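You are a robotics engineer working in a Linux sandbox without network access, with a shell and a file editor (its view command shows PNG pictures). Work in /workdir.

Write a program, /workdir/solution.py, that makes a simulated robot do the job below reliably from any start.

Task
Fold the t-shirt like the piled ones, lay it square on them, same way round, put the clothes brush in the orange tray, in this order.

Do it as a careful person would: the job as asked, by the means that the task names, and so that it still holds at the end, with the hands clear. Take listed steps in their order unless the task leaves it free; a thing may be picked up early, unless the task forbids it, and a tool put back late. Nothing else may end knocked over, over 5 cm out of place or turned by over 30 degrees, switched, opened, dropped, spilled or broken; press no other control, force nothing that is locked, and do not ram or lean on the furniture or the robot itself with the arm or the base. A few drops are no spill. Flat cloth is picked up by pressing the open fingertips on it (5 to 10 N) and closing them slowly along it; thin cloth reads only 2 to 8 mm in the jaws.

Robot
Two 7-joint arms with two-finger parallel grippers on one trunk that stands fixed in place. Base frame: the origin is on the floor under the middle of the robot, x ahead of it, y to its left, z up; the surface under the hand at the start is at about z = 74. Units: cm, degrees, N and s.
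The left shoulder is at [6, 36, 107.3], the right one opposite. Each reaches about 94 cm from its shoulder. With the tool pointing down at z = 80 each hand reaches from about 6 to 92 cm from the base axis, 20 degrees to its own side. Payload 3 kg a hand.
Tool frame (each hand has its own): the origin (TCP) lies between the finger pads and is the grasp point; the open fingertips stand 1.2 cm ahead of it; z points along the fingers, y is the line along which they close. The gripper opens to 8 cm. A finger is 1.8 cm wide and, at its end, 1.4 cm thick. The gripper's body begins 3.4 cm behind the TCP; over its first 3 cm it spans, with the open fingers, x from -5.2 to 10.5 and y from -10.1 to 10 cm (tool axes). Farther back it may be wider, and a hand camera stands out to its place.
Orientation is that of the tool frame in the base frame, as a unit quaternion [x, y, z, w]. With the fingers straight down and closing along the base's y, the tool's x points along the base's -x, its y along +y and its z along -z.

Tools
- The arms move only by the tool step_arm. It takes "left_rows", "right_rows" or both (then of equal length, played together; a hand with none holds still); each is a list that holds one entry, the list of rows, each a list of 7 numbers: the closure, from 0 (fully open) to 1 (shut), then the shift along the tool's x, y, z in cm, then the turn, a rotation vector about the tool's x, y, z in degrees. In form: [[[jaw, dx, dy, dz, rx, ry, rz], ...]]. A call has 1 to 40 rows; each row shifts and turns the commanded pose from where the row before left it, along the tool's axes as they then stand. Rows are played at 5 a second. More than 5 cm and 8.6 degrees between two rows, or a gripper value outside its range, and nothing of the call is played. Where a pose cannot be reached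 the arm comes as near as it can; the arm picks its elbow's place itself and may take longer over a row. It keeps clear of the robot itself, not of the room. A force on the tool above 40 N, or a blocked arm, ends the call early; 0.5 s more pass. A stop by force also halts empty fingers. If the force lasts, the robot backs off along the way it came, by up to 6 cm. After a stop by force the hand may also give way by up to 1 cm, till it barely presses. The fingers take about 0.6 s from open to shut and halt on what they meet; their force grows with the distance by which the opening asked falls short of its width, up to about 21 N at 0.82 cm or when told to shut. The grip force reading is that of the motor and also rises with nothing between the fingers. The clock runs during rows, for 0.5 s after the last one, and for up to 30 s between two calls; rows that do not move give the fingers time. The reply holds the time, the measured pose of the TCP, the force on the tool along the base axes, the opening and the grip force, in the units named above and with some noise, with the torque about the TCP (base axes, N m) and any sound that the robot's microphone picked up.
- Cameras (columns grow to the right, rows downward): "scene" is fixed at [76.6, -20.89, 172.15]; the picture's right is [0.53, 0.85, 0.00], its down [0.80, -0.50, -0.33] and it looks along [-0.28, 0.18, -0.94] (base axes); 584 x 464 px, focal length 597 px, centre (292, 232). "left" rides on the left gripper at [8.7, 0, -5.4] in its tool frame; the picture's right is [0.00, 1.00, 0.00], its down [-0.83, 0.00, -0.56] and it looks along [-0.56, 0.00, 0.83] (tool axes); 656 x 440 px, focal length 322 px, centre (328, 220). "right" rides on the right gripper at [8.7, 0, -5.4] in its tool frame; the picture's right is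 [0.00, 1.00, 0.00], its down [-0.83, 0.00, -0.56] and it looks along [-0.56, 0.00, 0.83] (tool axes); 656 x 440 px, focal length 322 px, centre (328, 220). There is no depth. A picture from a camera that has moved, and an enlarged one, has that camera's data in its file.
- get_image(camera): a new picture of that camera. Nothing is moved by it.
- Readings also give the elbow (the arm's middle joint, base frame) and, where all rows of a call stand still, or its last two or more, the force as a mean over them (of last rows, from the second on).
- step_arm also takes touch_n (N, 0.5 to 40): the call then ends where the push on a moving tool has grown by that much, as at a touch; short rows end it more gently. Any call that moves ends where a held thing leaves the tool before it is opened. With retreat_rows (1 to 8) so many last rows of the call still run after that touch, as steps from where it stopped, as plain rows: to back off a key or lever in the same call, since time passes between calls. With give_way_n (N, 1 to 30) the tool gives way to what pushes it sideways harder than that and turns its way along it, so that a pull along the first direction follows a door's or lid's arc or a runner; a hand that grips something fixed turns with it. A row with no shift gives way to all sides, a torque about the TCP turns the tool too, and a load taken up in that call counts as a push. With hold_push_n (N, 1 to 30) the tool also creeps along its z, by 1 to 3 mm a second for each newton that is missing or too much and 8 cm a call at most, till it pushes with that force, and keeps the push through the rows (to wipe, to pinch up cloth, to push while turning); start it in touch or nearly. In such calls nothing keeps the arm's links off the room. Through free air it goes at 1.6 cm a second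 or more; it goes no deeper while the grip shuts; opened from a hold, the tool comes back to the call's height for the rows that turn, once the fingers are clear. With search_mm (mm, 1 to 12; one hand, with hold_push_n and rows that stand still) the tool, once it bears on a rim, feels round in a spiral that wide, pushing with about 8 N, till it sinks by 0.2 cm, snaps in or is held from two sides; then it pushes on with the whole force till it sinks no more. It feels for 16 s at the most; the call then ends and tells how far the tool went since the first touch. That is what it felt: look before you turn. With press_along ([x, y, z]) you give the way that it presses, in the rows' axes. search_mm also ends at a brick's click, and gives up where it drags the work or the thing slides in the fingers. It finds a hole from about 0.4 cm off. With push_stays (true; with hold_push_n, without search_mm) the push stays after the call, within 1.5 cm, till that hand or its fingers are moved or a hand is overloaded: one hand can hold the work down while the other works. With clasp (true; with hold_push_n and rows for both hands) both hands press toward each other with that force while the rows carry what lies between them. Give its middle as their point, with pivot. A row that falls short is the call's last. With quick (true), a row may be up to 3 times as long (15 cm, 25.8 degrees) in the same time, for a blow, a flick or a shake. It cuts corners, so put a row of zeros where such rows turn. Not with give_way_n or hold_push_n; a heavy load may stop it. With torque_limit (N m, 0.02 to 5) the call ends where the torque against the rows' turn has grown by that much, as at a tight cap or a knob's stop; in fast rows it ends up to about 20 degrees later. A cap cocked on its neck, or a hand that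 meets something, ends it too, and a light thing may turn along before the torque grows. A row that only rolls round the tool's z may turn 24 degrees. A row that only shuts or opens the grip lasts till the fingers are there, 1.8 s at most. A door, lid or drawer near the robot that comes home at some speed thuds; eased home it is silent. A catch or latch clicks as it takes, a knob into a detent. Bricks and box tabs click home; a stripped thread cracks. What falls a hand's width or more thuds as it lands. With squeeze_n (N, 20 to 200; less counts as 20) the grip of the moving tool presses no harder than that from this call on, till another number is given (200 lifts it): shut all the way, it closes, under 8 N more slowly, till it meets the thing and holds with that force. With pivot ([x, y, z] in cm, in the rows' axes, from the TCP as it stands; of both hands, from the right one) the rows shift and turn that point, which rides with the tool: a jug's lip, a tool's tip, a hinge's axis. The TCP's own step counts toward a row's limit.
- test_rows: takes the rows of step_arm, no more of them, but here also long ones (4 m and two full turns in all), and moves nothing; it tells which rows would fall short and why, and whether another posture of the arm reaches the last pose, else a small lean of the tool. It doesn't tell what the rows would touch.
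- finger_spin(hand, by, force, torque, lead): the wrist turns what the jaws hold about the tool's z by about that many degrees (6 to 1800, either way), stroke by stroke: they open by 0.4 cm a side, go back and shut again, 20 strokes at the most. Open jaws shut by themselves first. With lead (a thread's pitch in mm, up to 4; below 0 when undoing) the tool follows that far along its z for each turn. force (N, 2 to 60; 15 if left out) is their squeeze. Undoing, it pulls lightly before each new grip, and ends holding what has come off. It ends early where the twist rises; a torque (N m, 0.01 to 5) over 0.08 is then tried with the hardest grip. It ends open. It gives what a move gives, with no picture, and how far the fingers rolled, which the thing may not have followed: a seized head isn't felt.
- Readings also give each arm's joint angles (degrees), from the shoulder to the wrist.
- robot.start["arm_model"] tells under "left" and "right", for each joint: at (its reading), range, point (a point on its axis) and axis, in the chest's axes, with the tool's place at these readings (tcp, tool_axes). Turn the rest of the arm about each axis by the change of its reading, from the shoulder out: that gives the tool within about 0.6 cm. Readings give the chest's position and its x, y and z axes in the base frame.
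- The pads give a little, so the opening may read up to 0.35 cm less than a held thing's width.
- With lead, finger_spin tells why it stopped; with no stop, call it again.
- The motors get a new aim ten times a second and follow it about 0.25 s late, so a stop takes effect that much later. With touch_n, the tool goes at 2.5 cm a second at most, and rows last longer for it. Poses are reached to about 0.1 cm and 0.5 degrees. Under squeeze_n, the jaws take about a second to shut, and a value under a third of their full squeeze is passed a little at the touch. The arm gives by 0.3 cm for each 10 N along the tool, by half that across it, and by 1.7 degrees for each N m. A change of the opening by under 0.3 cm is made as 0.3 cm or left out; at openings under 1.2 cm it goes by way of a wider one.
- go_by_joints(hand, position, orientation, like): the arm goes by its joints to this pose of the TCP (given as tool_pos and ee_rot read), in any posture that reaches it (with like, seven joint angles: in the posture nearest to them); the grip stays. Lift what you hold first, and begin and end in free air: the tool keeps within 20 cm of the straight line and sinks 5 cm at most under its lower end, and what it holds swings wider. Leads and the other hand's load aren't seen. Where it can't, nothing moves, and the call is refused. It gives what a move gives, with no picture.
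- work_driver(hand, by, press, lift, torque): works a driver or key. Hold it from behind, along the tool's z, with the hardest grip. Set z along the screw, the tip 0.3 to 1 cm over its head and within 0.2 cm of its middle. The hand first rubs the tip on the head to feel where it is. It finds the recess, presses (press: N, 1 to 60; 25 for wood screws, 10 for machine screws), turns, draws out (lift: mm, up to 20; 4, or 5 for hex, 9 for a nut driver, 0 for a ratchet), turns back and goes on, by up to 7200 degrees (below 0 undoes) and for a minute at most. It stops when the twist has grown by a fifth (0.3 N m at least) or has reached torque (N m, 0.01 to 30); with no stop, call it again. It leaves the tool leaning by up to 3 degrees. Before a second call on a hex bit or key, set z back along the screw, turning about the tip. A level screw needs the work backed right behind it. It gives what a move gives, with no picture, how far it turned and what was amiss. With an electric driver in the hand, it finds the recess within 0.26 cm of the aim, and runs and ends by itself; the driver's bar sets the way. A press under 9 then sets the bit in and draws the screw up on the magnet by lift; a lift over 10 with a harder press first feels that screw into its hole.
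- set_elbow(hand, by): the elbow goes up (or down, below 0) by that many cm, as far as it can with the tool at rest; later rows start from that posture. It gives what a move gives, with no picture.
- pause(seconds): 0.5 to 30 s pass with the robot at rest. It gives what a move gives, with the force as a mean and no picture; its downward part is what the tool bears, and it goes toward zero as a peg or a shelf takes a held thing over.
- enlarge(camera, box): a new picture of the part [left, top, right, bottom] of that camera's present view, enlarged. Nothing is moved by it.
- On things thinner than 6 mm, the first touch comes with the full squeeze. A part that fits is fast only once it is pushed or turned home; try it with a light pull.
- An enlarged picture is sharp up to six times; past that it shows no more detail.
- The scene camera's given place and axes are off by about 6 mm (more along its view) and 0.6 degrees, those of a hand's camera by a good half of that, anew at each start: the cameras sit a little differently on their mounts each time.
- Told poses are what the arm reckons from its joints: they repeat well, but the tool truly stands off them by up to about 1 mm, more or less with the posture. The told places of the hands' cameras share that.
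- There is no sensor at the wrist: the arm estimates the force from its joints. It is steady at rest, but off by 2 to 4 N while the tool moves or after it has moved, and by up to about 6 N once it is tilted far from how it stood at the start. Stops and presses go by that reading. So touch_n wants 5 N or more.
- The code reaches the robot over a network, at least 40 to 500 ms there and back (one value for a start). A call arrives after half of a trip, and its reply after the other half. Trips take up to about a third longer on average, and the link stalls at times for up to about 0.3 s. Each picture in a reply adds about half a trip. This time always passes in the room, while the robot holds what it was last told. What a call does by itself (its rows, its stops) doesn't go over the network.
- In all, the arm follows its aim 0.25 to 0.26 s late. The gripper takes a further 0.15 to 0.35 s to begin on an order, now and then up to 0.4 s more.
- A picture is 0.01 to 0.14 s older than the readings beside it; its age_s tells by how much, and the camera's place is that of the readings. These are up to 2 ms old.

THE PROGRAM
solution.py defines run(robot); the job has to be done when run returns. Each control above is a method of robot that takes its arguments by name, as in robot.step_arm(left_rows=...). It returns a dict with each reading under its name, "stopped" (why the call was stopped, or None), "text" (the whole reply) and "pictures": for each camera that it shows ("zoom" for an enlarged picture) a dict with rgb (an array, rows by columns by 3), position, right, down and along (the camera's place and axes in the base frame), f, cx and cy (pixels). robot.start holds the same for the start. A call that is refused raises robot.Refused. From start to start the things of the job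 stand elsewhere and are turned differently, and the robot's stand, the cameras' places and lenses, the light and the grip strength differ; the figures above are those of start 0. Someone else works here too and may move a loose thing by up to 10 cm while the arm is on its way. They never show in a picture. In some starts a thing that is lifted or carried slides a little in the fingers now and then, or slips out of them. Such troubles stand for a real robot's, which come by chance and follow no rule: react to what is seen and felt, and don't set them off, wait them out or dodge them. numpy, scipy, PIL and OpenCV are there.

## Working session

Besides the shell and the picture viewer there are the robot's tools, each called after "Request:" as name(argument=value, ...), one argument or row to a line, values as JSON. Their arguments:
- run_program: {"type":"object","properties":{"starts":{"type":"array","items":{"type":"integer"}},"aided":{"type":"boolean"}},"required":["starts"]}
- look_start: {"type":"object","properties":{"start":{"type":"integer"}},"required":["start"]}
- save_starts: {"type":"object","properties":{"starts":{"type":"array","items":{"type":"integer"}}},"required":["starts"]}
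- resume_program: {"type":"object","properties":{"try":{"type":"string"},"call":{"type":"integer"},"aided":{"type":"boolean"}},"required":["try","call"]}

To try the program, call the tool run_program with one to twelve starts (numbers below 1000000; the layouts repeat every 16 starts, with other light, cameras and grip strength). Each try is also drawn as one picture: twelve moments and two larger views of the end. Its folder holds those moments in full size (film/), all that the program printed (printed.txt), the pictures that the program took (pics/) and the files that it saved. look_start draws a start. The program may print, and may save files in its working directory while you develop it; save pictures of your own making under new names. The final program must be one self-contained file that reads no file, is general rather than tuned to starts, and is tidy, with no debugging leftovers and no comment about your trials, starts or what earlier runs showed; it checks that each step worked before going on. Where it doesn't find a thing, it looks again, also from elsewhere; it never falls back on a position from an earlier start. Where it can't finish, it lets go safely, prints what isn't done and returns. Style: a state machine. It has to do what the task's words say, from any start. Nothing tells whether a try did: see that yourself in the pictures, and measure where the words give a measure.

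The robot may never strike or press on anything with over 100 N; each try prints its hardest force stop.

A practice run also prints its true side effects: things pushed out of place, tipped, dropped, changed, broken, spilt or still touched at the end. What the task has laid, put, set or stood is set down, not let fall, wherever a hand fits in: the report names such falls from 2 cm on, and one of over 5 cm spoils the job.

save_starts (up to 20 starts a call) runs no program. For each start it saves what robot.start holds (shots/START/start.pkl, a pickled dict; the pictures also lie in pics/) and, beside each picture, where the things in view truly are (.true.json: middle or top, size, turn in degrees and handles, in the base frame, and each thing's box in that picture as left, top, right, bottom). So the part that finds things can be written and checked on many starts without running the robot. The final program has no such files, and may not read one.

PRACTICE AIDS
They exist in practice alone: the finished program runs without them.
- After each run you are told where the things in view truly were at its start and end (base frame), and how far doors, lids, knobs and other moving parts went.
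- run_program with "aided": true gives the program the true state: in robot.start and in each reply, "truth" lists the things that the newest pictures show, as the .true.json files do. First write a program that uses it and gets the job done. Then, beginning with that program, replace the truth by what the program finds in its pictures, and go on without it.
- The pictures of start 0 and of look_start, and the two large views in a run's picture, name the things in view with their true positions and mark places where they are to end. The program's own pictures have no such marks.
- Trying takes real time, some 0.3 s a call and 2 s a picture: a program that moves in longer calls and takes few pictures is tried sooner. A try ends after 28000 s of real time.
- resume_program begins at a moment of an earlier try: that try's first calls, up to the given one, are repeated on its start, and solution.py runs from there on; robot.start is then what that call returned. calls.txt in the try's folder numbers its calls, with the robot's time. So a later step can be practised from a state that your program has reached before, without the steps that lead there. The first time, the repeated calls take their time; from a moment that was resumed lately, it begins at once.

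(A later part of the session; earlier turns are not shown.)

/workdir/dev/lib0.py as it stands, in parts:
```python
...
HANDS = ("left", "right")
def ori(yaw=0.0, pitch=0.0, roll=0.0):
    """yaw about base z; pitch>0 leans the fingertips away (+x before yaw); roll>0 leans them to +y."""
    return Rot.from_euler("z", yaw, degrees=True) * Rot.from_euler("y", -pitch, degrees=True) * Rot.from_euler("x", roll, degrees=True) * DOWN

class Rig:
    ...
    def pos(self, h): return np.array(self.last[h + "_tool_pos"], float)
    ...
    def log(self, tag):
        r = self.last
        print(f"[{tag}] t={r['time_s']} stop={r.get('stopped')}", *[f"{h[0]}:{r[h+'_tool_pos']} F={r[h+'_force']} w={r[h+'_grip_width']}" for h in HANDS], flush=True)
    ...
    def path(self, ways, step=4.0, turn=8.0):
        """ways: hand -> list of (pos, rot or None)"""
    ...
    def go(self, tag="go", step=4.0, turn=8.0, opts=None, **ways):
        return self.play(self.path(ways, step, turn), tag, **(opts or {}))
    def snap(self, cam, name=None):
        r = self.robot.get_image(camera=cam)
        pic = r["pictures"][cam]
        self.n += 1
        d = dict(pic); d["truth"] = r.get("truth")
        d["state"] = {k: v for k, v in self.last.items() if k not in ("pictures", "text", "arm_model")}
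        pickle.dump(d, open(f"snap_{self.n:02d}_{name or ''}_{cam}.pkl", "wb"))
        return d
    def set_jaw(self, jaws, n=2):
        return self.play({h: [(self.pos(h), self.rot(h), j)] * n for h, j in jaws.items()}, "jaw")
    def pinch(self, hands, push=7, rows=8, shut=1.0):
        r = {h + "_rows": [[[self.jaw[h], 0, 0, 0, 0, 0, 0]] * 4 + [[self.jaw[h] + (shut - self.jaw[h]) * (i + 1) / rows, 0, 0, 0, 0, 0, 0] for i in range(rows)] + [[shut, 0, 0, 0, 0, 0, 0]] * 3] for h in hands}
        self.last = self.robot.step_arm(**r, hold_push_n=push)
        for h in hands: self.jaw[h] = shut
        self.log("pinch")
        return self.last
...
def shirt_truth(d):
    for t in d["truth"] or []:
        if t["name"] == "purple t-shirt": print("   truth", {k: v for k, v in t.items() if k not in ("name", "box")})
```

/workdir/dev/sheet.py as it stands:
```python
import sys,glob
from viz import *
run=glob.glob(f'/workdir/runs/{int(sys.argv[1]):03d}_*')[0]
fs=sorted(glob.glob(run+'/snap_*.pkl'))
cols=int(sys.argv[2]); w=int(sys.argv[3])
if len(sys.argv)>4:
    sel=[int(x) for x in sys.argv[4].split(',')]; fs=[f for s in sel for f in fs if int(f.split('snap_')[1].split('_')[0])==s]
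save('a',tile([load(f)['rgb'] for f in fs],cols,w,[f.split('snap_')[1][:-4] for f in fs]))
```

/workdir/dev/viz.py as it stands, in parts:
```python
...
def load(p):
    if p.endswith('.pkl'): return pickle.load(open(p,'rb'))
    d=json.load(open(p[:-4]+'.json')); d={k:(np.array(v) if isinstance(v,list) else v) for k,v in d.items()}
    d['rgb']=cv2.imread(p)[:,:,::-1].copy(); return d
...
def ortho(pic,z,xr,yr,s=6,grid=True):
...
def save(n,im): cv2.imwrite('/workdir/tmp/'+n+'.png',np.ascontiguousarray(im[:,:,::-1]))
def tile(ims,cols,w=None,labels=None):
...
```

```bash
cd /workdir/dev; python3 -c "
from viz import *
S=[0,1,3,4,8,12,13,15]
save('a',tile([ortho(load(f'../runs/005_start{s}/snap_01__right.pkl'),79.9,(25,85),(-110,-45),5) for s in S],4,None,S))"
```

```text
(no output)
```

View /workdir/tmp/a.png

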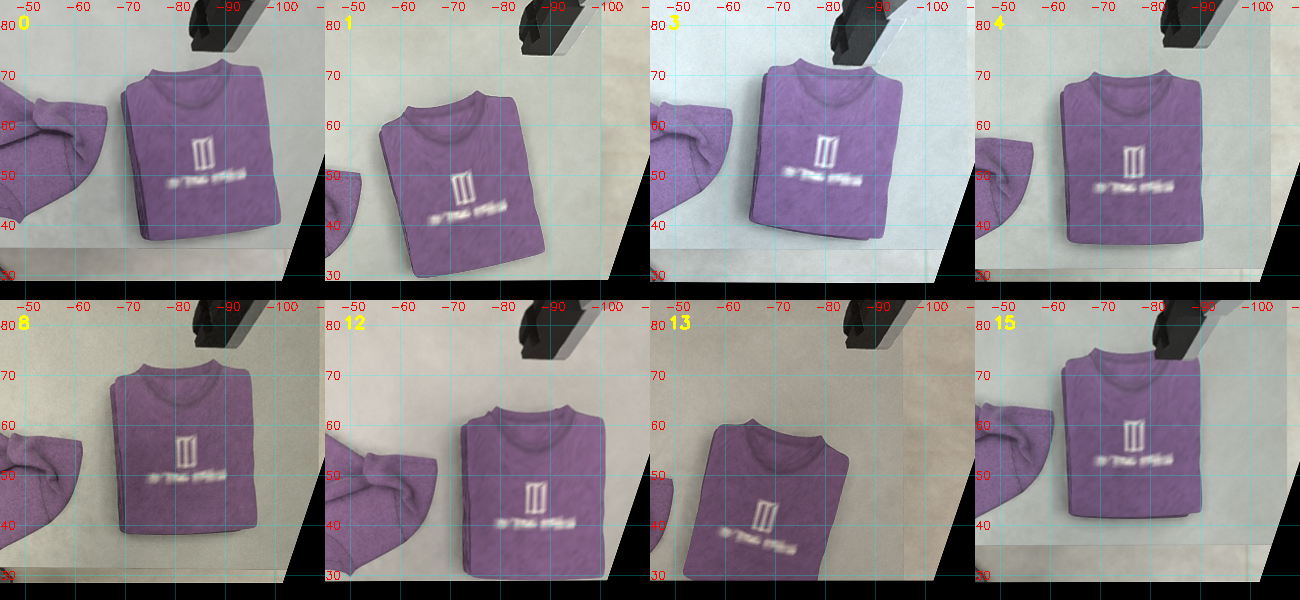

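```bash
cd /workdir/dev && cat >> lib0.py <<'EOF'
SHOULDER = {"left": np.array([6.0, 36.0, 107.3]), "right": np.array([6.0, -36.0, 107.3])}
def lean(h, p, yaw, least=0.0, limit=68.0):
    """Tool orientation with the given yaw, leaning outward just enough to reach p."""
    d = np.asarray(p, float) - SHOULDER[h]
    r = math.hypot(d[0], d[1])
    best, bd = least, 1e9
    for a in np.arange(least, 101, 1.0):
        s, c = math.sin(math.radians(a)), math.cos(math.radians(a))
        w = math.hypot(r - 8.8 * c - 20.7 * s, d[2] + 20.7 * c - 8.8 * s)
        if w < bd: best, bd = a, w
        if w <= limit: break
    axis = np.array([d[1], -d[0], 0]) / r
    return Rot.from_rotvec(axis * math.radians(best)) * ori(yaw)
def pinch2(self, hands, push=7, rows=8, shut=1.0, wait=3):
    r = {h + "_rows": [[[self.jaw[h], 0, 0, 0, 0, 0, 0]] * wait + [[self.jaw[h] + (shut - self.jaw[h]) * (i + 1) / rows, 0.004 * (-1) ** i, 0, 0, 0, 0, 0] for i in range(rows)] + [[shut, 0, 0, 0, 0, 0, 0]] * 2] for h in hands}
    self.last = self.robot.step_arm(**r, hold_push_n=push)
    for h in hands: self.jaw[h] = shut
    self.log("pinch")
    return self.last
Rig.pinch = pinch2
up = lambda p, z: [p[0], p[1], z]
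def W(h, p, yaw, **k): return (p, lean(h, p, yaw, **k))
EOF
cat > e4.py <<'EOF'
def run(robot):
    g = Rig(robot)
    g.jaw = {"left": 0.4, "right": 0.4}
    L, R = np.array([39.8, -4.5, 0]), np.array([43.2, -44.5, 0])
    g.go(step=5, turn=8.5, left=[(up(L, 88), ori(-86)), (up(L, 75.7), None)], right=[(up(R, 88), ori(94)), (up(R, 75.7), None)])
    g.pinch(HANDS)
    yc, hw = -16, 19.5
    def pair(pts):
        return dict(left=[W("left", [x, y + hw, z], -90) for x, y, z in pts], right=[W("right", [x, y - hw, z], 90) for x, y, z in pts])
    g.go(step=4, **pair([(44, -24, 90), (50, -20, 115), (55, yc, 132), (62, yc, 142), (70, yc, 142), (79, yc, 142)]))
    g.robot.pause(seconds=1.0)
    shirt_truth(g.snap("scene")); g.snap("right")
    g.go(step=3, **pair([(77, yc, 138), (63, yc, 126), (48, yc, 113), (52, yc, 108), (60, yc, 101), (56, yc, 96), (36, yc, 78), (35, yc, 76.2)]))
    g.set_jaw({"left": 0.4, "right": 0.4})
    g.go(step=5, left=[([35, yc + hw, 90], None), ([50, 25, 118], ori(0, -20))], right=[([35, yc - hw, 90], None), ([52, -18, 122], ori(0, -20))])
    shirt_truth(g.snap("right")); g.snap("scene")
EOF
cat lib0.py e4.py > ../solution.py
```

```text
(no output)
```

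Request:
run_program(
  starts=[9],
  aided=true,
)

```text
start 9: the program ran to its end; ended at 45 s after 11 calls; force stops 0; side effects: none; picture: runs/006_start9/film.png
truly, at the start (base frame, cm): purple t-shirt middle [56.8, -19.4, 75.1], its own corners (two of the hem, then the upper outer ends) [[55.0, -5.6, 77.4], [86.7, -15.1, 74.2], [47.6, 11.1, 74.1], [57.4, -52.8, 74.1]], the middle of its top edge [35.2, -25.2, 74.2], 53% lying open; clothes brush middle [55.2, 24.8, 75.8], turned 75.0 degrees; crew tray top [72.0, 25.0, 74.4], turned -90.0 degrees; orange tray middle [72.0, 25.0, 75.7], turned -90.0 degrees
truly, at the end (base frame, cm): purple t-shirt middle [53.2, -16.3, 74.9], its own corners (two of the hem, then the upper outer ends) [[78.9, -39.8, 74.2], [78.3, 5.0, 75.4], [48.8, 10.1, 74.8], [49.5, -42.7, 74.1]], the middle of its top edge [35.0, -15.6, 74.2], 63% lying open; clothes brush middle [55.2, 24.8, 75.8], turned 75.0 degrees; crew tray top [72.0, 25.0, 74.4], turned -90.0 degrees
(6s) [go] t=3.8 stop=None l:[39.8, -4.49, 75.62] F=[0.7, 0.6, 0.6] w=4.8 r:[43.21, -44.48, 75.66] F=[-0.5, -1.1, 0.1] w=4.8
(164s) [pinch] t=16.9 stop=None l:[39.93, -4.53, 75.45] F=[2.4, -1.5, 6.5] w=0.48 r:[43.3, -44.45, 75.43] F=[-1.2, 1.1, 6.7] w=0.46
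(261s) [go] t=23.5 stop=None l:[79.52, 3.52, 141.37] F=[0.4, 1.1, 0.2] w=0.44 r:[79.13, -35.37, 141.64] F=[0.7, 1.2, -0.6] w=0.44
   truth {'centre': [80.8, -16.2, 115.8], 'corners': [[85.5, 6.8, 120.2], [78.6, 6.6, 123.0], [76.0, -38.2, 122.4], [83.2, -40.3, 126.6]], 'top_z': 142.1, 'own_corners': [[83.1, -39.0, 80.4], [86.4, 0.1, 80.8], [81.5, 7.7, 126.1], [83.2, -40.3, 126.6]], 'lies_open': 0.11, 'neck': [77.1, -15.8, 134.8]}
(394s) [go] t=35.0 stop=None l:[35.34, 3.73, 75.88] F=[0.2, 1.3, 1.9] w=0.44 r:[35.19, -35.69, 76.0] F=[-0.2, 0.0, 0.2] w=0.4
(414s) [jaw] t=37.1 stop=None l:[35.32, 3.73, 75.9] F=[0.0, 1.2, 0.9] w=4.75 r:[35.19, -35.71, 76.07] F=[-0.8, 0.0, -0.4] w=4.77
(436s) [go] t=44.0 stop=None l:[49.98, 24.99, 117.99] F=[0.1, -1.0, -0.6] w=4.75 r:[52.22, -18.09, 121.97] F=[-1.2, 0.1, 0.7] w=4.8
   truth {'centre': [53.2, -16.3, 74.9], 'corners': [[79.1, -39.7, 75.4], [78.3, 5.0, 75.4], [35.3, 6.3, 75.2], [35.5, -38.5, 74.2]], 'top_z': 77.7, 'own_corners': [[78.9, -39.8, 74.2], [78.3, 5.0, 75.4], [48.8, 10.1, 74.8], [49.5, -42.7, 74.1]], 'lies_open': 0.63, 'neck': [35.0, -15.6, 74.2]}
```

```bash
cd /workdir/dev; cat ../runs/006_start9/calls.txt; python3 -c "
from viz import *
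R='../runs/006_start9/'
a=ortho(load(R+'snap_03__right.pkl'),74.2,(25,90),(-60,25),8)
save('a',np.hstack([a,cv2.resize(load(R+'snap_04__scene.pkl')['rgb'],(654,520))]))"
```

```text
1 3.8 s step_arm
2 16.9 s step_arm
3 23.5 s step_arm
4 25.3 s pause
5 25.7 s get_image
6 26.1 s get_image
7 35.0 s step_arm
8 37.1 s step_arm
9 44.0 s step_arm
10 44.3 s get_image
11 44.8 s get_image
```

View /workdir/tmp/a.png

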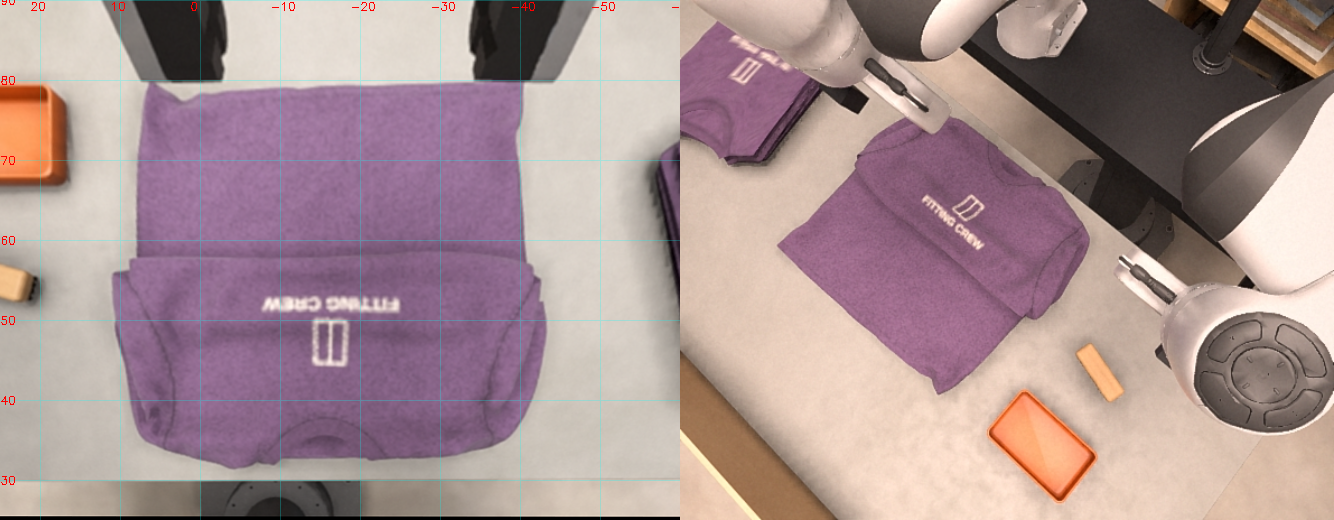

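```bash
cd /workdir/dev && cat >> lib0.py <<'EOF'
def pinch3(self, hands, push=7, rows=2, shut=1.0, wait=2, **kw):
    r = {h + "_rows": [[[self.jaw[h], 0, 0, 0, 0, 0, 0]] * wait + [[self.jaw[h] + (shut - self.jaw[h]) * (i + 1) / rows, 0, 0, 0, 0, 0, 0] for i in range(rows)]] for h in hands}
    self.last = self.robot.step_arm(**r, hold_push_n=push, **kw)
    for h in hands: self.jaw[h] = shut
    self.log("pinch")
    return self.last
Rig.pinch = pinch3
def pile_truth(d):
    for t in d["truth"] or []:
        if t["name"].startswith("folded"): print("   pile", t["centre"], t["yaw"], t["tilt"])
EOF
cat > e5.py <<'EOF'
def run(robot):
    g = Rig(robot)
    g.jaw = {"left": 0.4, "right": 0.4}
    # hem corner (right hand) and shoulder end (left hand) of the +y side
    L, R = np.array([38.5, 5.5, 0]), np.array([76.0, 4.5, 0])
    g.go(step=5, turn=8.5, left=[(up(L, 95), ori(0)), (up(L, 76.6), None)], right=[W("right", up(R, 95), 60), W("right", up(R, 75.8), 60)])
    g.snap("left"); g.snap("right")
    g.pinch(HANDS)
    g.go(step=3, left=[(up(L, 84), None)], right=[(up(R, 84), None)])
    g.snap("left"); g.snap("right")
    g.go(step=4, left=[([42, 15, 100], ori(-45)), W("left", [62, 18, 125], -90), W("left", [80, 12, 132], -90)], right=[([72, -15, 100], ori(15)), W("right", [64, -38, 125], -30), W("right", [80, -46, 132], -30)])
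    robot.pause(seconds=1.0)
    shirt_truth(g.snap("scene")); g.snap("left"); g.snap("right")
EOF
cat lib0.py e5.py > ../solution.py
```

```text
(no output)
```

Request:
resume_program(
  try="006_start9",
  call=11,
  aided=true,
)

```text
start 9: the program ran to its end; ended at 63 s after 12 calls; force stops 0; side effects: none; picture: runs/007_start9/film.png
truly, at the start (base frame, cm): purple t-shirt middle [56.8, -19.4, 75.1], its own corners (two of the hem, then the upper outer ends) [[55.0, -5.6, 77.4], [86.7, -15.1, 74.2], [47.6, 11.1, 74.1], [57.4, -52.8, 74.1]], the middle of its top edge [35.2, -25.2, 74.2], 53% lying open; clothes brush middle [55.2, 24.8, 75.8], turned 75.0 degrees; crew tray top [72.0, 25.0, 74.4], turned -90.0 degrees; orange tray middle [72.0, 25.0, 75.7], turned -90.0 degrees
truly, at the end (base frame, cm): purple t-shirt middle [53.2, -16.3, 74.9], its own corners (two of the hem, then the upper outer ends) [[78.9, -39.8, 74.2], [78.3, 5.0, 75.4], [48.8, 10.1, 74.8], [49.5, -42.7, 74.1]], the middle of its top edge [35.0, -15.6, 74.2], 63% lying open
(566s) [go] t=48.6 stop=None l:[42.01, 11.53, 102.09] F=[2.0, -0.3, 0.3] w=4.75 r:[70.77, -0.56, 100.93] F=[-0.5, 0.1, -0.2] w=4.8
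(570s) [pinch] t=51.8 stop=None l:[41.98, 11.52, 101.32] F=[1.3, 0.4, 0.9] w=0.0 r:[70.79, -0.57, 100.27] F=[-0.5, -1.2, 1.6] w=0.0
(571s) [go] t=53.2 stop=None l:[40.66, 9.21, 94.86] F=[1.9, 0.5, -1.2] w=0.0 r:[73.07, 1.56, 93.29] F=[-1.1, 0.7, 0.3] w=0.0
(577s) [go] t=60.1 stop=None l:[80.01, 11.94, 131.89] F=[0.4, 2.2, -1.9] w=0.0 r:[79.86, -45.89, 132.04] F=[-0.8, 0.1, 0.5] w=0.0
   truth {'centre': [53.2, -16.3, 74.9], 'corners': [[79.1, -39.7, 75.4], [78.3, 5.0, 75.4], [35.3, 6.3, 75.2], [35.5, -38.5, 74.2]], 'top_z': 77.7, 'own_corners': [[78.9, -39.8, 74.2], [78.3, 5.0, 75.4], [48.8, 10.1, 74.8], [49.5, -42.7, 74.1]], 'lies_open': 0.63, 'neck': [35.0, -15.6, 74.2]}
```

```bash
cd /workdir/dev; python3 sheet.py 7 3 440
```

```text
(no output)
```

View /workdir/tmp/a.png

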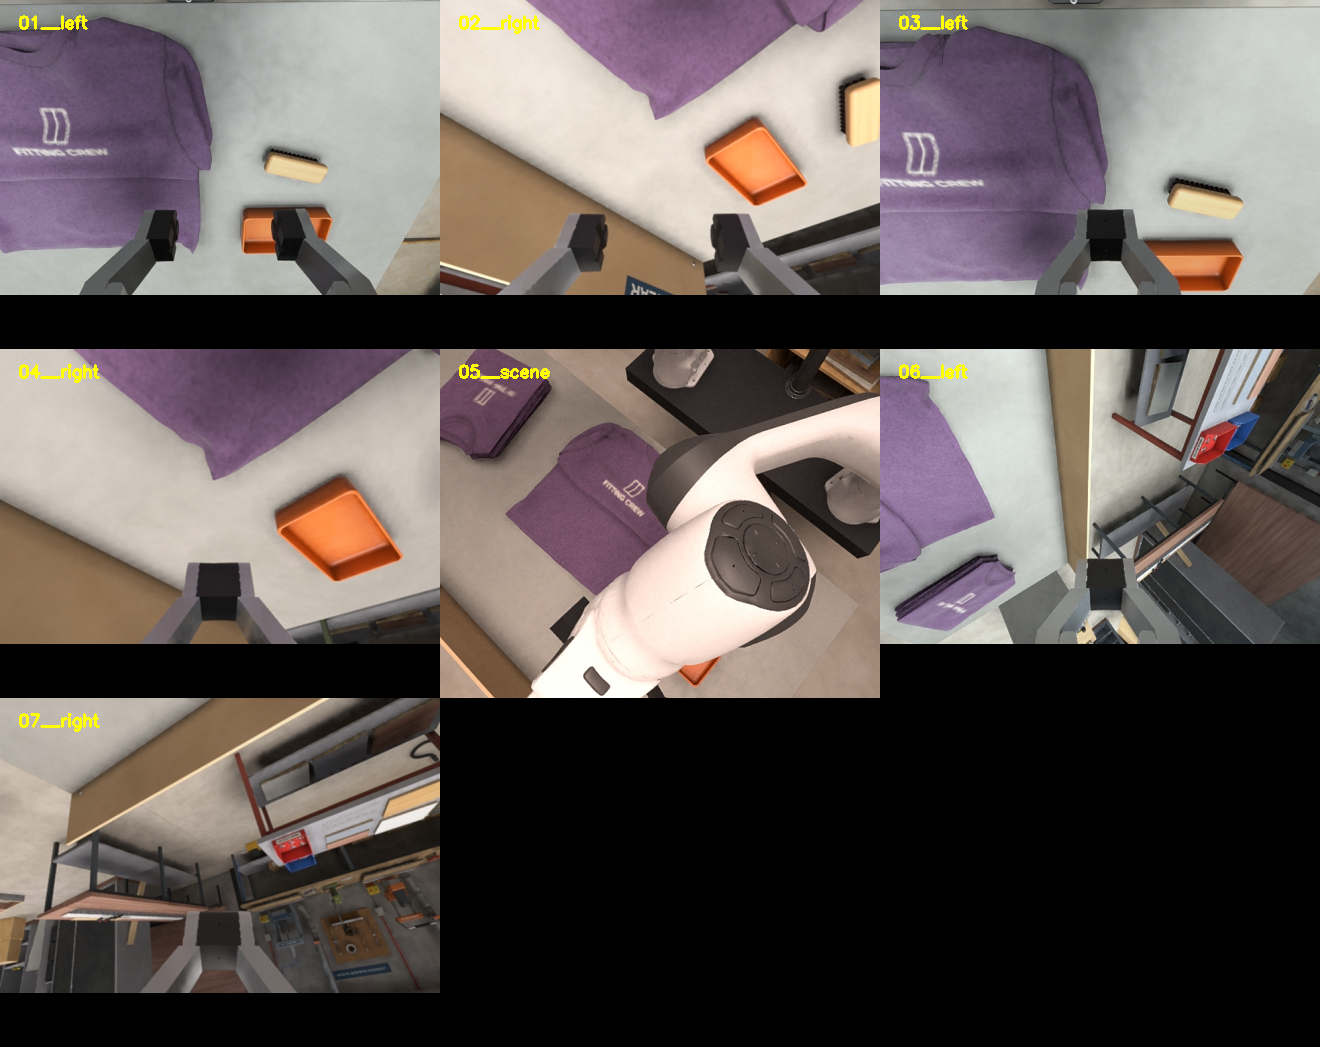

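```bash
cd /workdir/dev && cat >> lib0.py <<'EOF'
_play = Rig.play
def play2(self, tracks, tag="", **kw):
    r = _play(self, tracks, tag, **kw)
    if any(np.linalg.norm(self.pos(h) - t[-1][0]) > 1.5 for h, t in tracks.items()):
        print("   SHORT:", [l for l in r["text"].split("\n") if not l.startswith(("left_", "right_", "chest", "time_s", "left joints", "right joints"))])
    return r
Rig.play = play2
def test(self, **ways):
    tr = self.path(ways, 15, 25)
    rows = {h + "_rows": [self.rows(h, t)] for h, t in tr.items()}
    try:
        r = self.robot.test_rows(**rows)
        print("   test:", len(list(tr.values())[0]), "rows;", r["text"][:900], [k for k in r if k != "text"][:8])
    except Exception as e:
        print("   refused", e)
Rig.test = test
EOF
cat > e6.py <<'EOF'
def run(robot):
    g = Rig(robot)
    L, R = np.array([38.5, 5.5, 0]), np.array([76.0, 4.5, 0])
    g.test(left=[(up(L, 95), ori(0)), (up(L, 76.6), None)], right=[W("right", up(R, 95), 60), W("right", up(R, 75.8), 60)])
    g.test(left=[(up(L, 95), ori(0, 25)), (up(L, 76.6), None)], right=[W("right", up(R, 95), 60), W("right", up(R, 75.8), 60)])
    g.test(left=[(up(L, 95), ori(-90, 25)), (up(L, 76.6), None)], right=[W("right", up(R, 95), 90, least=30), W("right", up(R, 75.8), 90, least=30)])
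    for y in (10, 0, -10, -20, -30, -40):
        print(y)
        g.test(left=[W("left", [38, y, 95], -90, least=20), W("left", [38, y, 76], -90, least=20)], right=[W("right", [66, y, 95], 90, least=20), W("right", [66, y, 76], 90, least=20)])
    g.go(step=5, turn=8.5, left=[(up(L, 95), ori(0)), (up(L, 86), None)], right=[W("right", up(R, 95), 60), W("right", up(R, 86), 60)])
    print(g.last["text"])
    g.snap("scene")
EOF
cat lib0.py e6.py > ../solution.py
```

```text
(no output)
```

Request:
resume_program(
  try="006_start9",
  call=11,
  aided=true,
)

```text
start 9: the program ran to its end; ended at 52 s after 11 calls; force stops 0; side effects: none; picture: runs/008_start9/film.png
truly, at the start (base frame, cm): purple t-shirt middle [56.8, -19.4, 75.1], its own corners (two of the hem, then the upper outer ends) [[55.0, -5.6, 77.4], [86.7, -15.1, 74.2], [47.6, 11.1, 74.1], [57.4, -52.8, 74.1]], the middle of its top edge [35.2, -25.2, 74.2], 53% lying open; clothes brush middle [55.2, 24.8, 75.8], turned 75.0 degrees; crew tray top [72.0, 25.0, 74.4], turned -90.0 degrees; orange tray middle [72.0, 25.0, 75.7], turned -90.0 degrees
truly, at the end (base frame, cm): purple t-shirt middle [53.2, -16.3, 74.9], its own corners (two of the hem, then the upper outer ends) [[78.9, -39.8, 74.2], [78.3, 5.0, 75.4], [48.8, 10.1, 74.8], [49.5, -42.7, 74.1]], the middle of its top edge [35.0, -15.6, 74.2], 63% lying open; clothes brush middle [55.2, 24.8, 75.8], turned 75.0 degrees; crew tray top [72.0, 25.0, 74.4], turned -90.0 degrees; orange tray middle [72.0, 25.0, 75.7], turned -90.0 degrees
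', 'every row is in reach', 'truth', 'pictures']
-10
   test: 6 rows; left hand would fall short: row 3 (row 3: the arm would meet the other arm; short by 6.2 cm and 14.0 degrees; another posture of the arm reaches the last pose) ['stopped', 'left hand would fall short', 'truth', 'pictures']
-20
   test: 6 rows; left hand would fall short: row 4 (row 4: the arm would meet the other arm; short by 6.6 cm and 12.0 degrees; another posture of the arm reaches the last pose)
right hand would fall short: row 4 (row 4: the arm would meet the other arm; short by 3.5 cm and 11.0 degrees; another posture of the arm reaches the last pose) ['stopped', 'left hand would fall short', 'right hand would fall short', 'truth', 'pictures']
-30
   test: 7 rows; left hand would fall short: row 3, 4, 5, 6, 7 (row 3: the arm would meet the other arm; short by 6.8 cm and 11.0 degrees; another posture of the arm reaches the last pose) ['stopped', 'left hand would fall short', 'truth', 'pictures']
-40
   test: 7 rows; left hand would fall short: row 3, 4, 5, 6, 7 (row 3: the arm would meet the other arm; short by 10.1 cm and 14.0 degrees; another posture of the arm reaches the last pose) ['stopped', 'left hand would fall short', 'truth', 'pictures']
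(15s) [go] t=50.9 stop=None l:[42.07, 11.51, 102.1] F=[0.8, 1.3, 0.6] w=4.75 r:[70.71, -0.51, 100.95] F=[-0.3, 0.2, 1.4] w=4.8
   SHORT: ['left hand out of reach, approached as far as the arm can: row 7 (row 7: the arm would meet the other arm; short by 2.8 cm and 2.0 degrees)']
time_s: 50.9
left_tool_pos: [42.07, 11.51, 102.1]
left_ee_rot: [-0.001, 0.999, 0.001, -0.054]
left_force: [0.8, 1.3, 0.6]
left_moment: [-0.1, 0.21, 0.11]
left_grip_width: 4.75
left_grasp_force: 0.1
left_joint angles: [11.0, -13.8, 21.4, 139.5, 9.5, 59.1, 26.4]
left_elbow: [5.29, 33.09, 139.81]
left hand out of reach, approached as far as the arm can: row 7 (row 7: the arm would meet the other arm; short by 2.8 cm and 2.0 degrees)
right_tool_pos: [70.71, -0.51, 100.95]
right_ee_rot: [-0.397, 0.917, 0.001, 0.047]
right_force: [-0.3, 0.2, 1.4]
right_moment: [-0.2, 0.06, -0.04]
right_grip_width: 4.8
right_grasp_force: 0.1
right_joint angles: [65.1, 47.0, -53.4, 77.6, 39.1, 68.5, -36.8]
right_elbow: [23.1, -14.81, 125.29]
left joints allow a turn about the tool's z of: [240.0, -100.0]
right joints allow a turn about the tool's z of: [140.0, -180.0]
chest position: [0.02, 0.03, 107.31]
chest axes: [[1.0, 0.0001, -0.0001], [-0.0001, 1.0, -0.0001], [0.0001, 0.0001, 1.0]]
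```

```bash
cd /workdir/dev; cat ../runs/008*/printed.txt | head -c 5000
```

```text
   test: 5 rows; left hand would fall short: row 3 (row 3: the arm would meet the other arm; short by 10.0 cm and 6.0 degrees; another posture of the arm reaches the last pose) ['stopped', 'left hand would fall short', 'truth', 'pictures']
   test: 5 rows; left hand would fall short: row 3, 4 (row 3: the arm would meet the other arm; short by 2.8 cm and 4.0 degrees; another posture of the arm reaches the last pose) ['stopped', 'left hand would fall short', 'truth', 'pictures']
   test: 7 rows; every row is in reach ['stopped', 'every row is in reach', 'truth', 'pictures']
10
   test: 6 rows; every row is in reach ['stopped', 'every row is in reach', 'truth', 'pictures']
0
   test: 6 rows; every row is in reach ['stopped', 'every row is in reach', 'truth', 'pictures']
-10
   test: 6 rows; left hand would fall short: row 3 (row 3: the arm would meet the other arm; short by 6.2 cm and 14.0 degrees; another posture of the arm reaches the last pose) ['stopped', 'left hand would fall short', 'truth', 'pictures']
-20
   test: 6 rows; left hand would fall short: row 4 (row 4: the arm would meet the other arm; short by 6.6 cm and 12.0 degrees; another posture of the arm reaches the last pose)
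right hand would fall short: row 4 (row 4: the arm would meet the other arm; short by 3.5 cm and 11.0 degrees; another posture of the arm reaches the last pose) ['stopped', 'left hand would fall short', 'right hand would fall short', 'truth', 'pictures']
-30
   test: 7 rows; left hand would fall short: row 3, 4, 5, 6, 7 (row 3: the arm would meet the other arm; short by 6.8 cm and 11.0 degrees; another posture of the arm reaches the last pose) ['stopped', 'left hand would fall short', 'truth', 'pictures']
-40
   test: 7 rows; left hand would fall short: row 3, 4, 5, 6, 7 (row 3: the arm would meet the other arm; short by 10.1 cm and 14.0 degrees; another posture of the arm reaches the last pose) ['stopped', 'left hand would fall short', 'truth', 'pictures']
(15s) [go] t=50.9 stop=None l:[42.07, 11.51, 102.1] F=[0.8, 1.3, 0.6] w=4.75 r:[70.71, -0.51, 100.95] F=[-0.3, 0.2, 1.4] w=4.8
   SHORT: ['left hand out of reach, approached as far as the arm can: row 7 (row 7: the arm would meet the other arm; short by 2.8 cm and 2.0 degrees)']
time_s: 50.9
left_tool_pos: [42.07, 11.51, 102.1]
left_ee_rot: [-0.001, 0.999, 0.001, -0.054]
left_force: [0.8, 1.3, 0.6]
left_moment: [-0.1, 0.21, 0.11]
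left_grip_width: 4.75
left_grasp_force: 0.1
left_joint angles: [11.0, -13.8, 21.4, 139.5, 9.5, 59.1, 26.4]
left_elbow: [5.29, 33.09, 139.81]
left hand out of reach, approached as far as the arm can: row 7 (row 7: the arm would meet the other arm; short by 2.8 cm and 2.0 degrees)
right_tool_pos: [70.71, -0.51, 100.95]
right_ee_rot: [-0.397, 0.917, 0.001, 0.047]
right_force: [-0.3, 0.2, 1.4]
right_moment: [-0.2, 0.06, -0.04]
right_grip_width: 4.8
right_grasp_force: 0.1
right_joint angles: [65.1, 47.0, -53.4, 77.6, 39.1, 68.5, -36.8]
right_elbow: [23.1, -14.81, 125.29]
left joints allow a turn about the tool's z of: [240.0, -100.0]
right joints allow a turn about the tool's z of: [140.0, -180.0]
chest position: [0.02, 0.03, 107.31]
chest axes: [[1.0, 0.0001, -0.0001], [-0.0001, 1.0, -0.0001], [0.0001, 0.0001, 1.0]]
```

```bash
cd /workdir/dev && cat > e7.py <<'EOF'
def run(robot):
    g = Rig(robot)
    g.jaw = {"left": 0.4, "right": 0.4}
    L, R = np.array([37.2, -10.5, 0]), np.array([42.7, -44.5, 0])
    g.go(step=5, turn=8.5, left=[(up(L, 88), ori(5)), (up(L, 75.6), None)], right=[(up(R, 88), ori(94)), (up(R, 75.6), None)])
    g.pinch(HANDS)
    def pair(pts):
        return dict(left=[W("left", [x, y, z], 0) for x, y, z, d in pts], right=[W("right", [x, y - 34.0, z + d], 90) for x, y, z, d in pts])
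    g.go(step=4, **pair([(42, -10, 90, 0), (48, -5, 115, 3), (55, -2, 132, 4.5), (64, -2, 142, 4.5), (70, -2, 142, 4.5), (74, -2, 142, 4.5)]))
    g.snap("left")
    g.go(step=3, **pair([(72, -2, 137, 4.5), (58, -2, 124, 4.5), (40, -2, 104, 4.5), (34, -2, 92, 2)]))
    g.go(step=4, left=[([36, 4, 88], ori(0))], right=[([40, -29, 80], ori(90))])
    g.set_jaw({"right": 0.4}, 1)
    g.go(step=5, turn=8.5, left=[([36, 10, 88], ori(-45))], right=[([44, -30, 95], ori(45)), ([56, -25, 108], ori(0, -5))])
    shirt_truth(g.snap("right")); g.snap("scene")
EOF
cat lib0.py e7.py > ../solution.py
```

```text
(no output)
```

Request:
run_program(
  starts=[9],
  aided=true,
)

```text
start 9: the program ran to its end; ended at 34 s after 10 calls; force stops 0; side effects: crew tee is still touched; picture: runs/009_start9/film.png
truly, at the start (base frame, cm): purple t-shirt middle [56.8, -19.4, 75.1], its own corners (two of the hem, then the upper outer ends) [[55.0, -5.6, 77.4], [86.7, -15.1, 74.2], [47.6, 11.1, 74.1], [57.4, -52.8, 74.1]], the middle of its top edge [35.2, -25.2, 74.2], 53% lying open; clothes brush middle [55.2, 24.8, 75.8], turned 75.0 degrees; crew tray top [72.0, 25.0, 74.4], turned -90.0 degrees; orange tray middle [72.0, 25.0, 75.7], turned -90.0 degrees
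truly, at the end (base frame, cm): purple t-shirt middle [46.0, -14.9, 75.8], its own corners (two of the hem, then the upper outer ends) [[63.3, -39.7, 74.1], [77.6, -1.6, 75.4], [36.0, 1.8, 74.1], [38.5, -32.0, 75.8]], the middle of its top edge [33.3, -0.1, 78.7], 54% lying open; clothes brush middle [55.2, 24.8, 75.8], turned 75.0 degrees; crew tray top [72.0, 25.0, 74.4], turned -90.0 degrees; orange tray middle [72.0, 25.0, 75.7], turned -90.0 degrees
(6s) [go] t=3.9 stop=None l:[37.16, -10.47, 75.55] F=[0.7, 0.9, 1.8] w=4.8 r:[42.7, -44.55, 75.58] F=[-0.4, -1.1, 0.1] w=4.8
(65s) [pinch] t=11.3 stop=None l:[37.28, -10.58, 75.46] F=[-0.6, 1.0, 8.6] w=0.44 r:[42.84, -44.43, 75.42] F=[-0.1, 0.0, 6.8] w=0.44
(136s) [go] t=17.4 stop=None l:[73.96, -2.33, 141.63] F=[0.9, 0.3, -2.5] w=0.42 r:[74.13, -36.09, 145.99] F=[-0.8, 0.7, -0.9] w=0.4
(188s) [go] t=24.8 stop=None l:[33.96, -2.33, 92.02] F=[1.5, 1.1, 0.1] w=0.42 r:[33.95, -36.22, 94.01] F=[0.4, -0.2, 0.2] w=0.37
(205s) [go] t=27.1 stop=None l:[36.05, 4.04, 88.06] F=[1.4, -0.4, -0.7] w=0.42 r:[40.04, -28.94, 80.04] F=[0.4, 0.0, 0.3] w=0.37
(221s) [jaw] t=29.5 stop=None l:[36.03, 4.01, 88.08] F=[1.2, 0.0, -0.5] w=0.42 r:[40.07, -28.98, 80.02] F=[-1.0, 0.1, 1.4] w=4.82
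(242s) [go] t=32.7 stop=None l:[36.01, 10.0, 87.91] F=[1.2, -0.6, -1.5] w=0.42 r:[56.05, -24.96, 108.09] F=[-1.7, -1.1, -0.9] w=4.82
   truth {'centre': [46.0, -14.9, 75.8], 'corners': [[77.6, -1.6, 75.4], [35.2, 10.9, 86.7], [27.6, -34.0, 73.6], [70.1, -41.0, 74.6]], 'top_z': 87.8, 'own_corners': [[63.3, -39.7, 74.1], [77.6, -1.6, 75.4], [36.0, 1.8, 74.1], [38.5, -32.0, 75.8]], 'lies_open': 0.54, 'neck': [33.3, -0.1, 78.7]}
```

```bash
cd /workdir/dev; python3 -c "
from viz import *
R='../runs/009_start9/'
a=ortho(load(R+'snap_02__right.pkl'),74.2,(35,90),(-60,15),8)
save('a',tile([a,load(R+'snap_03__scene.pkl')['rgb']],2))"
```

```text
(no output)
```

View /workdir/tmp/a.png

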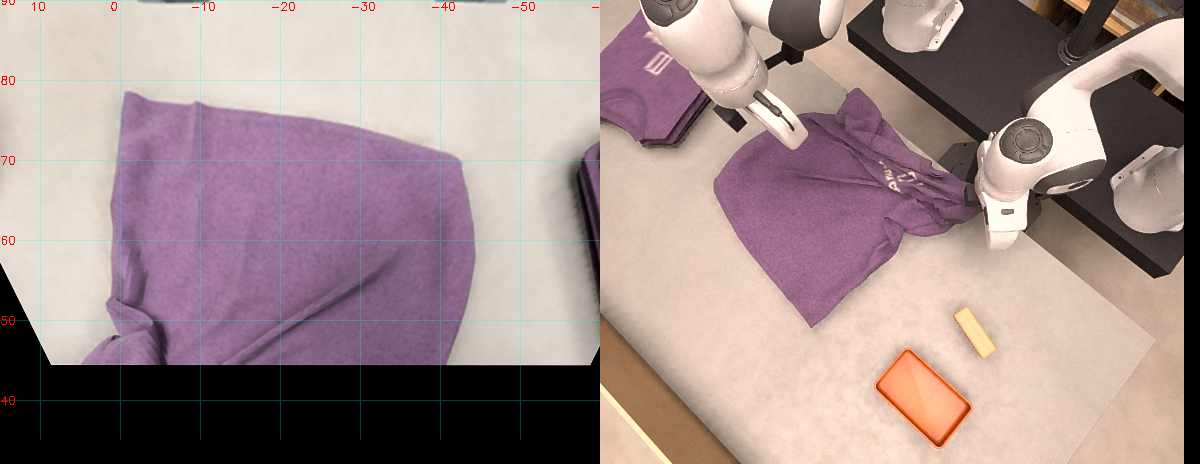

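```bash
cd /workdir/dev && cat > e8.py <<'EOF'
def run(robot):
    g = Rig(robot)
    R = np.array([75.8, -10.3, 0])
    g.go(step=5, turn=8.5, right=[(up(R, 90), ori(-7, 15)), (up(R, 75.75), None)])
    g.snap("right")
    g.pinch(["right"], rows=1, wait=1)
    g.go(step=3, right=[(up(R, 84), None)])
    g.snap("right")
    yl, yr = 9.0, -51.5
    def pair(pts, **k):
        return dict(left=[W("left", [x, yl, z], -88, **k) for x, z in pts], right=[W("right", [x, yr, z], -92, **k) for x, z in pts])
    g.go(step=4, left=[([42, 10, 104], ori(-70)), W("left", [55, yl, 126], -88), W("left", [68, yl, 131], -88), W("left", [84, yl, 131], -88)],
         right=[([70, -32, 104], ori(-50, 10)), W("right", [62, yr + 2, 126], -92), W("right", [68, yr, 131], -92), W("right", [84, yr, 131], -92)])
    robot.pause(seconds=0.6)
    shirt_truth(g.snap("left"))
    g.go(step=3, **pair([(83, 127), (70, 117), (56, 104), (42, 89), (35, 79), (32.5, 76.3)], least=30))
    g.set_jaw({"left": 0.6, "right": 0.6}, 1)
    g.go(step=5, turn=8.5, left=[([29, yl, 84], None), ([40, 25, 110], ori(0, -10))], right=[([29, yr, 84], None), ([48, -25, 122], ori(0, -15))])
    shirt_truth(g.snap("right")); g.snap("scene")
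EOF
cat lib0.py e8.py > ../solution.py
```

```text
(no output)
```

Request:
resume_program(
  try="009_start9",
  call=10,
  aided=true,
)

```text
start 9: the program ran to its end; ended at 63 s after 13 calls; force stops 0; side effects: none; picture: runs/010_start9/film.png
truly, at the start (base frame, cm): purple t-shirt middle [56.8, -19.4, 75.1], its own corners (two of the hem, then the upper outer ends) [[55.0, -5.6, 77.4], [86.7, -15.1, 74.2], [47.6, 11.1, 74.1], [57.4, -52.8, 74.1]], the middle of its top edge [35.2, -25.2, 74.2], 53% lying open; clothes brush middle [55.2, 24.8, 75.8], turned 75.0 degrees; crew tray top [72.0, 25.0, 74.4], turned -90.0 degrees; orange tray middle [72.0, 25.0, 75.7], turned -90.0 degrees
truly, at the end (base frame, cm): purple t-shirt middle [51.1, -17.9, 74.6], its own corners (two of the hem, then the upper outer ends) [[67.1, -54.2, 74.2], [39.2, -53.4, 76.0], [53.4, 2.1, 74.8], [78.9, -1.6, 74.1]], the middle of its top edge [45.8, 12.0, 74.2], 70% lying open; clothes brush middle [55.2, 24.8, 75.8], turned 75.0 degrees; crew tray top [72.0, 25.0, 74.4], turned -90.0 degrees; folded purple t-shirt middle [58.2, -71.5, 76.9], turned -78.0 degrees; folded purple t-shirt middle [57.8, -72.2, 75.0], turned -80.0 degrees; folded purple t-shirt middle [58.2, -72.1, 78.9], turned -79.0 degrees; orange tray middle [72.0, 25.0, 75.7], turned -90.0 degrees
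(319s) [go] t=37.3 stop=None l:[35.99, 10.02, 87.94] F=[1.9, -0.8, -0.2] w=0.42 r:[75.79, -10.57, 75.73] F=[-0.3, 0.6, 0.7] w=4.82
(364s) [pinch] t=40.7 stop=None l:[35.98, 10.03, 87.95] F=[1.9, -0.7, -0.2] w=0.42 r:[76.0, -10.56, 75.6] F=[-0.7, 0.7, 5.9] w=0.33
(387s) [go] t=42.9 stop=None l:[35.99, 10.03, 87.94] F=[1.6, -0.7, 0.1] w=0.42 r:[75.82, -10.22, 83.67] F=[0.1, 0.2, 0.4] w=0.33
(457s) [go] t=49.3 stop=None l:[83.84, 9.12, 131.24] F=[0.4, 1.7, -1.4] w=0.42 r:[84.19, -51.41, 131.11] F=[0.2, 0.6, -0.1] w=0.31
   truth {'centre': [85.3, -17.6, 110.5], 'corners': [[88.0, 12.8, 109.3], [85.8, 12.5, 124.7], [84.3, -53.7, 93.9], [87.7, -52.6, 126.0]], 'top_z': 131.4, 'own_corners': [[85.0, -53.5, 92.7], [87.3, -52.8, 124.7], [88.6, 2.4, 109.8], [81.1, -0.8, 81.5]], 'lies_open': 0.16, 'neck': [86.3, 10.6, 116.9]}
(539s) [go] t=59.6 stop=None l:[32.57, 8.54, 76.24] F=[0.5, 0.4, -0.8] w=0.4 r:[32.49, -51.56, 76.34] F=[1.2, -1.0, 2.2] w=0.33
(549s) [jaw] t=61.0 stop=None l:[32.72, 8.56, 76.4] F=[5.9, 2.8, 3.7] w=3.06 r:[32.71, -51.5, 76.56] F=[5.2, 0.1, 9.5] w=2.99
(556s) [go] t=62.1 stop=None l:[30.61, 8.73, 79.99] F=[1.2, -0.7, -2.2] w=3.19 r:[31.85, -51.55, 77.6] F=[-0.3, -1.0, 0.4] w=3.21
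   SHORT: ["right hand out of reach, approached as far as the arm can: row 1 (row 1: the arm would meet the robot's body; short by 2.7 cm and 0.0 degrees)"]
   truth {'centre': [51.1, -17.9, 74.6], 'corners': [[67.1, -54.2, 74.2], [78.1, 0.6, 74.7], [33.3, 9.6, 75.8], [32.0, -52.1, 76.2]], 'top_z': 77.2, 'own_corners': [[67.1, -54.2, 74.2], [39.2, -53.4, 76.0], [53.4, 2.1, 74.8], [78.9, -1.6, 74.1]], 'lies_open': 0.7, 'neck': [45.8, 12.0, 74.2]}
```

```bash
cd /workdir/dev; python3 -c "
from viz import *
R='../runs/010_start9/'
a=ortho(load(R+'snap_04__right.pkl'),74.2,(25,90),(-65,25),7)
save('a',tile([a]+[load(R+f)['rgb'] for f in ('snap_05__scene.pkl','snap_02__right.pkl','snap_03__left.pkl')],2,600))"
```

```text
(no output)
```

View /workdir/tmp/a.png

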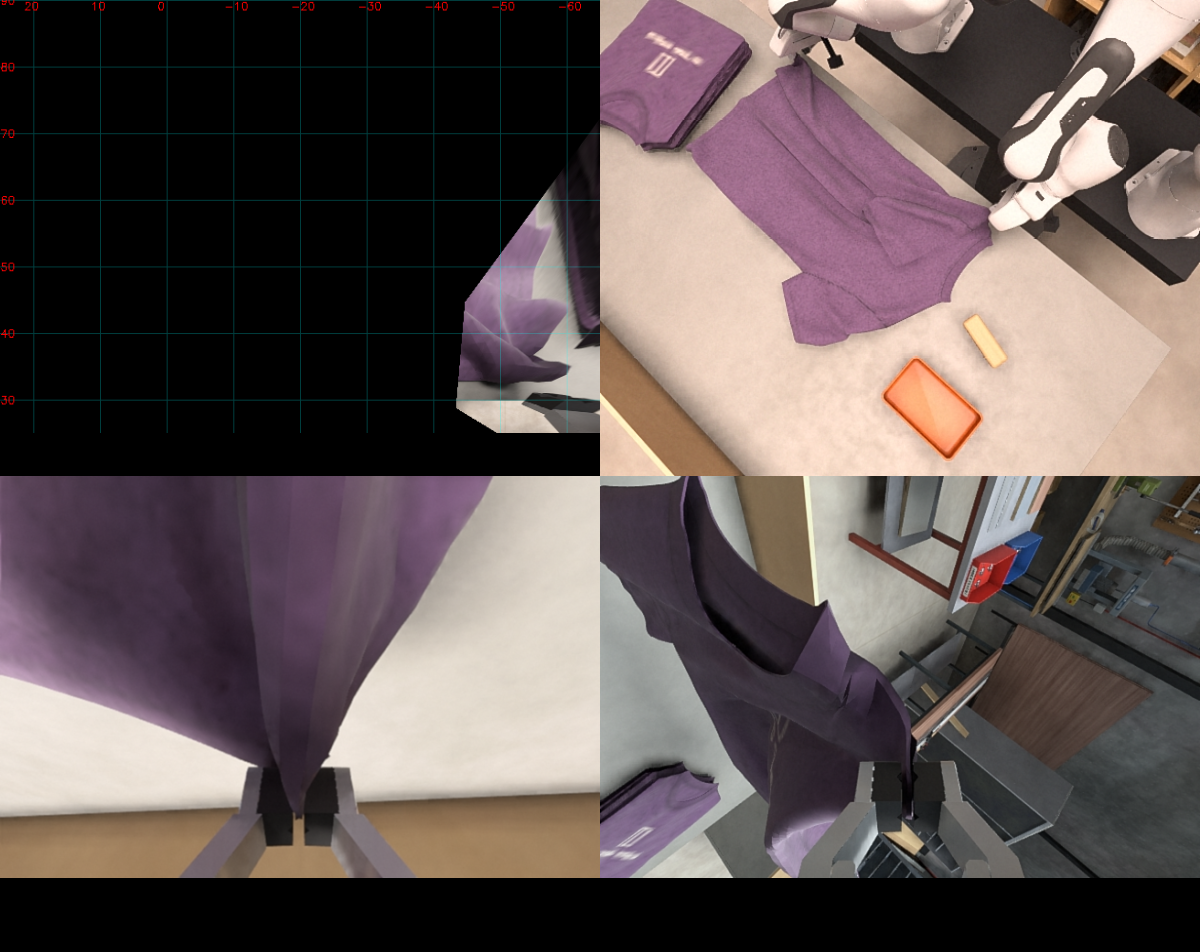

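```bash
cd /workdir/dev && cat >> lib0.py <<'EOF'
def zoom(self, P, half=60, name=""):
    pic = self.robot.start["pictures"]["scene"] if "scene" in self.robot.start.get("pictures", {}) else self.scene
    d = np.asarray(P, float) - pic["position"]; z = d @ pic["along"]
    u, v = pic["cx"] + pic["f"] * (d @ pic["right"]) / z, pic["cy"] + pic["f"] * (d @ pic["down"]) / z
    u = min(max(u, half * 1.25), 584 - half * 1.25); v = min(max(v, half), 464 - half)
    r = self.robot.enlarge(camera="scene", box=[int(u - half * 1.25), int(v - half), int(u + half * 1.25), int(v + half)])
    self.n += 1
    pickle.dump(dict(r["pictures"]["zoom"]), open(f"snap_{self.n:02d}_{name}_zoom.pkl", "wb"))
Rig.zoom = zoom
def pinch4(self, hands, push=7, shut=1.0, shift=0.0, **kw):
    r = {h + "_rows": [[[self.jaw[h], 0, 0, 0, 0, 0, 0], [shut, 0, shift, 0, 0, 0, 0]] + ([[shut, 0, 0, 0, 0, 0, 0]] * 4 if shift else [])] for h in hands}
    self.last = self.robot.step_arm(**r, hold_push_n=push, **kw)
    for h in hands: self.jaw[h] = shut
    self.log("pinch")
    return self.last
Rig.pinch = pinch4
EOF
cat > e9.py <<'EOF'
def run(robot):
    g = Rig(robot)
    print(list(robot.start["pictures"]))
    edge = lambda y: np.interp(y, [-42, -30, -20, -9, 0], [70, 73.7, 75.8, 77, 78.3])
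    for name, y, inset, yaw, jaw, push, kw in [("perp_straddle", -34, 1.2, 75, 0.3, 7, {}), ("perp_on", -22, 4.2, 80, 0.3, 7, {}), ("par_wide", -12, 1.8, 175, 0.0, 10, {}), ]:
        R = np.array([edge(y) - inset, y, 0])
        g.jaw["right"] = jaw
        o = ori(yaw)
        g.go(step=5, turn=8.5, right=[(up(R, 86), o), (up(R, 75.6), None)])
        g.pinch(["right"], push=push, **kw)
        g.go(step=3, right=[(up(R - [3, 0, 0], 85), None)])
        g.snap("right", name); g.zoom(up(R, 78), 70, name)
        g.go(step=3, right=[(up(R + [0.5, 0, 0], 76.5), None)])
        g.set_jaw({"right": 0.4}, 1)
EOF
cat lib0.py e9.py > ../solution.py
```

```text
(no output)
```

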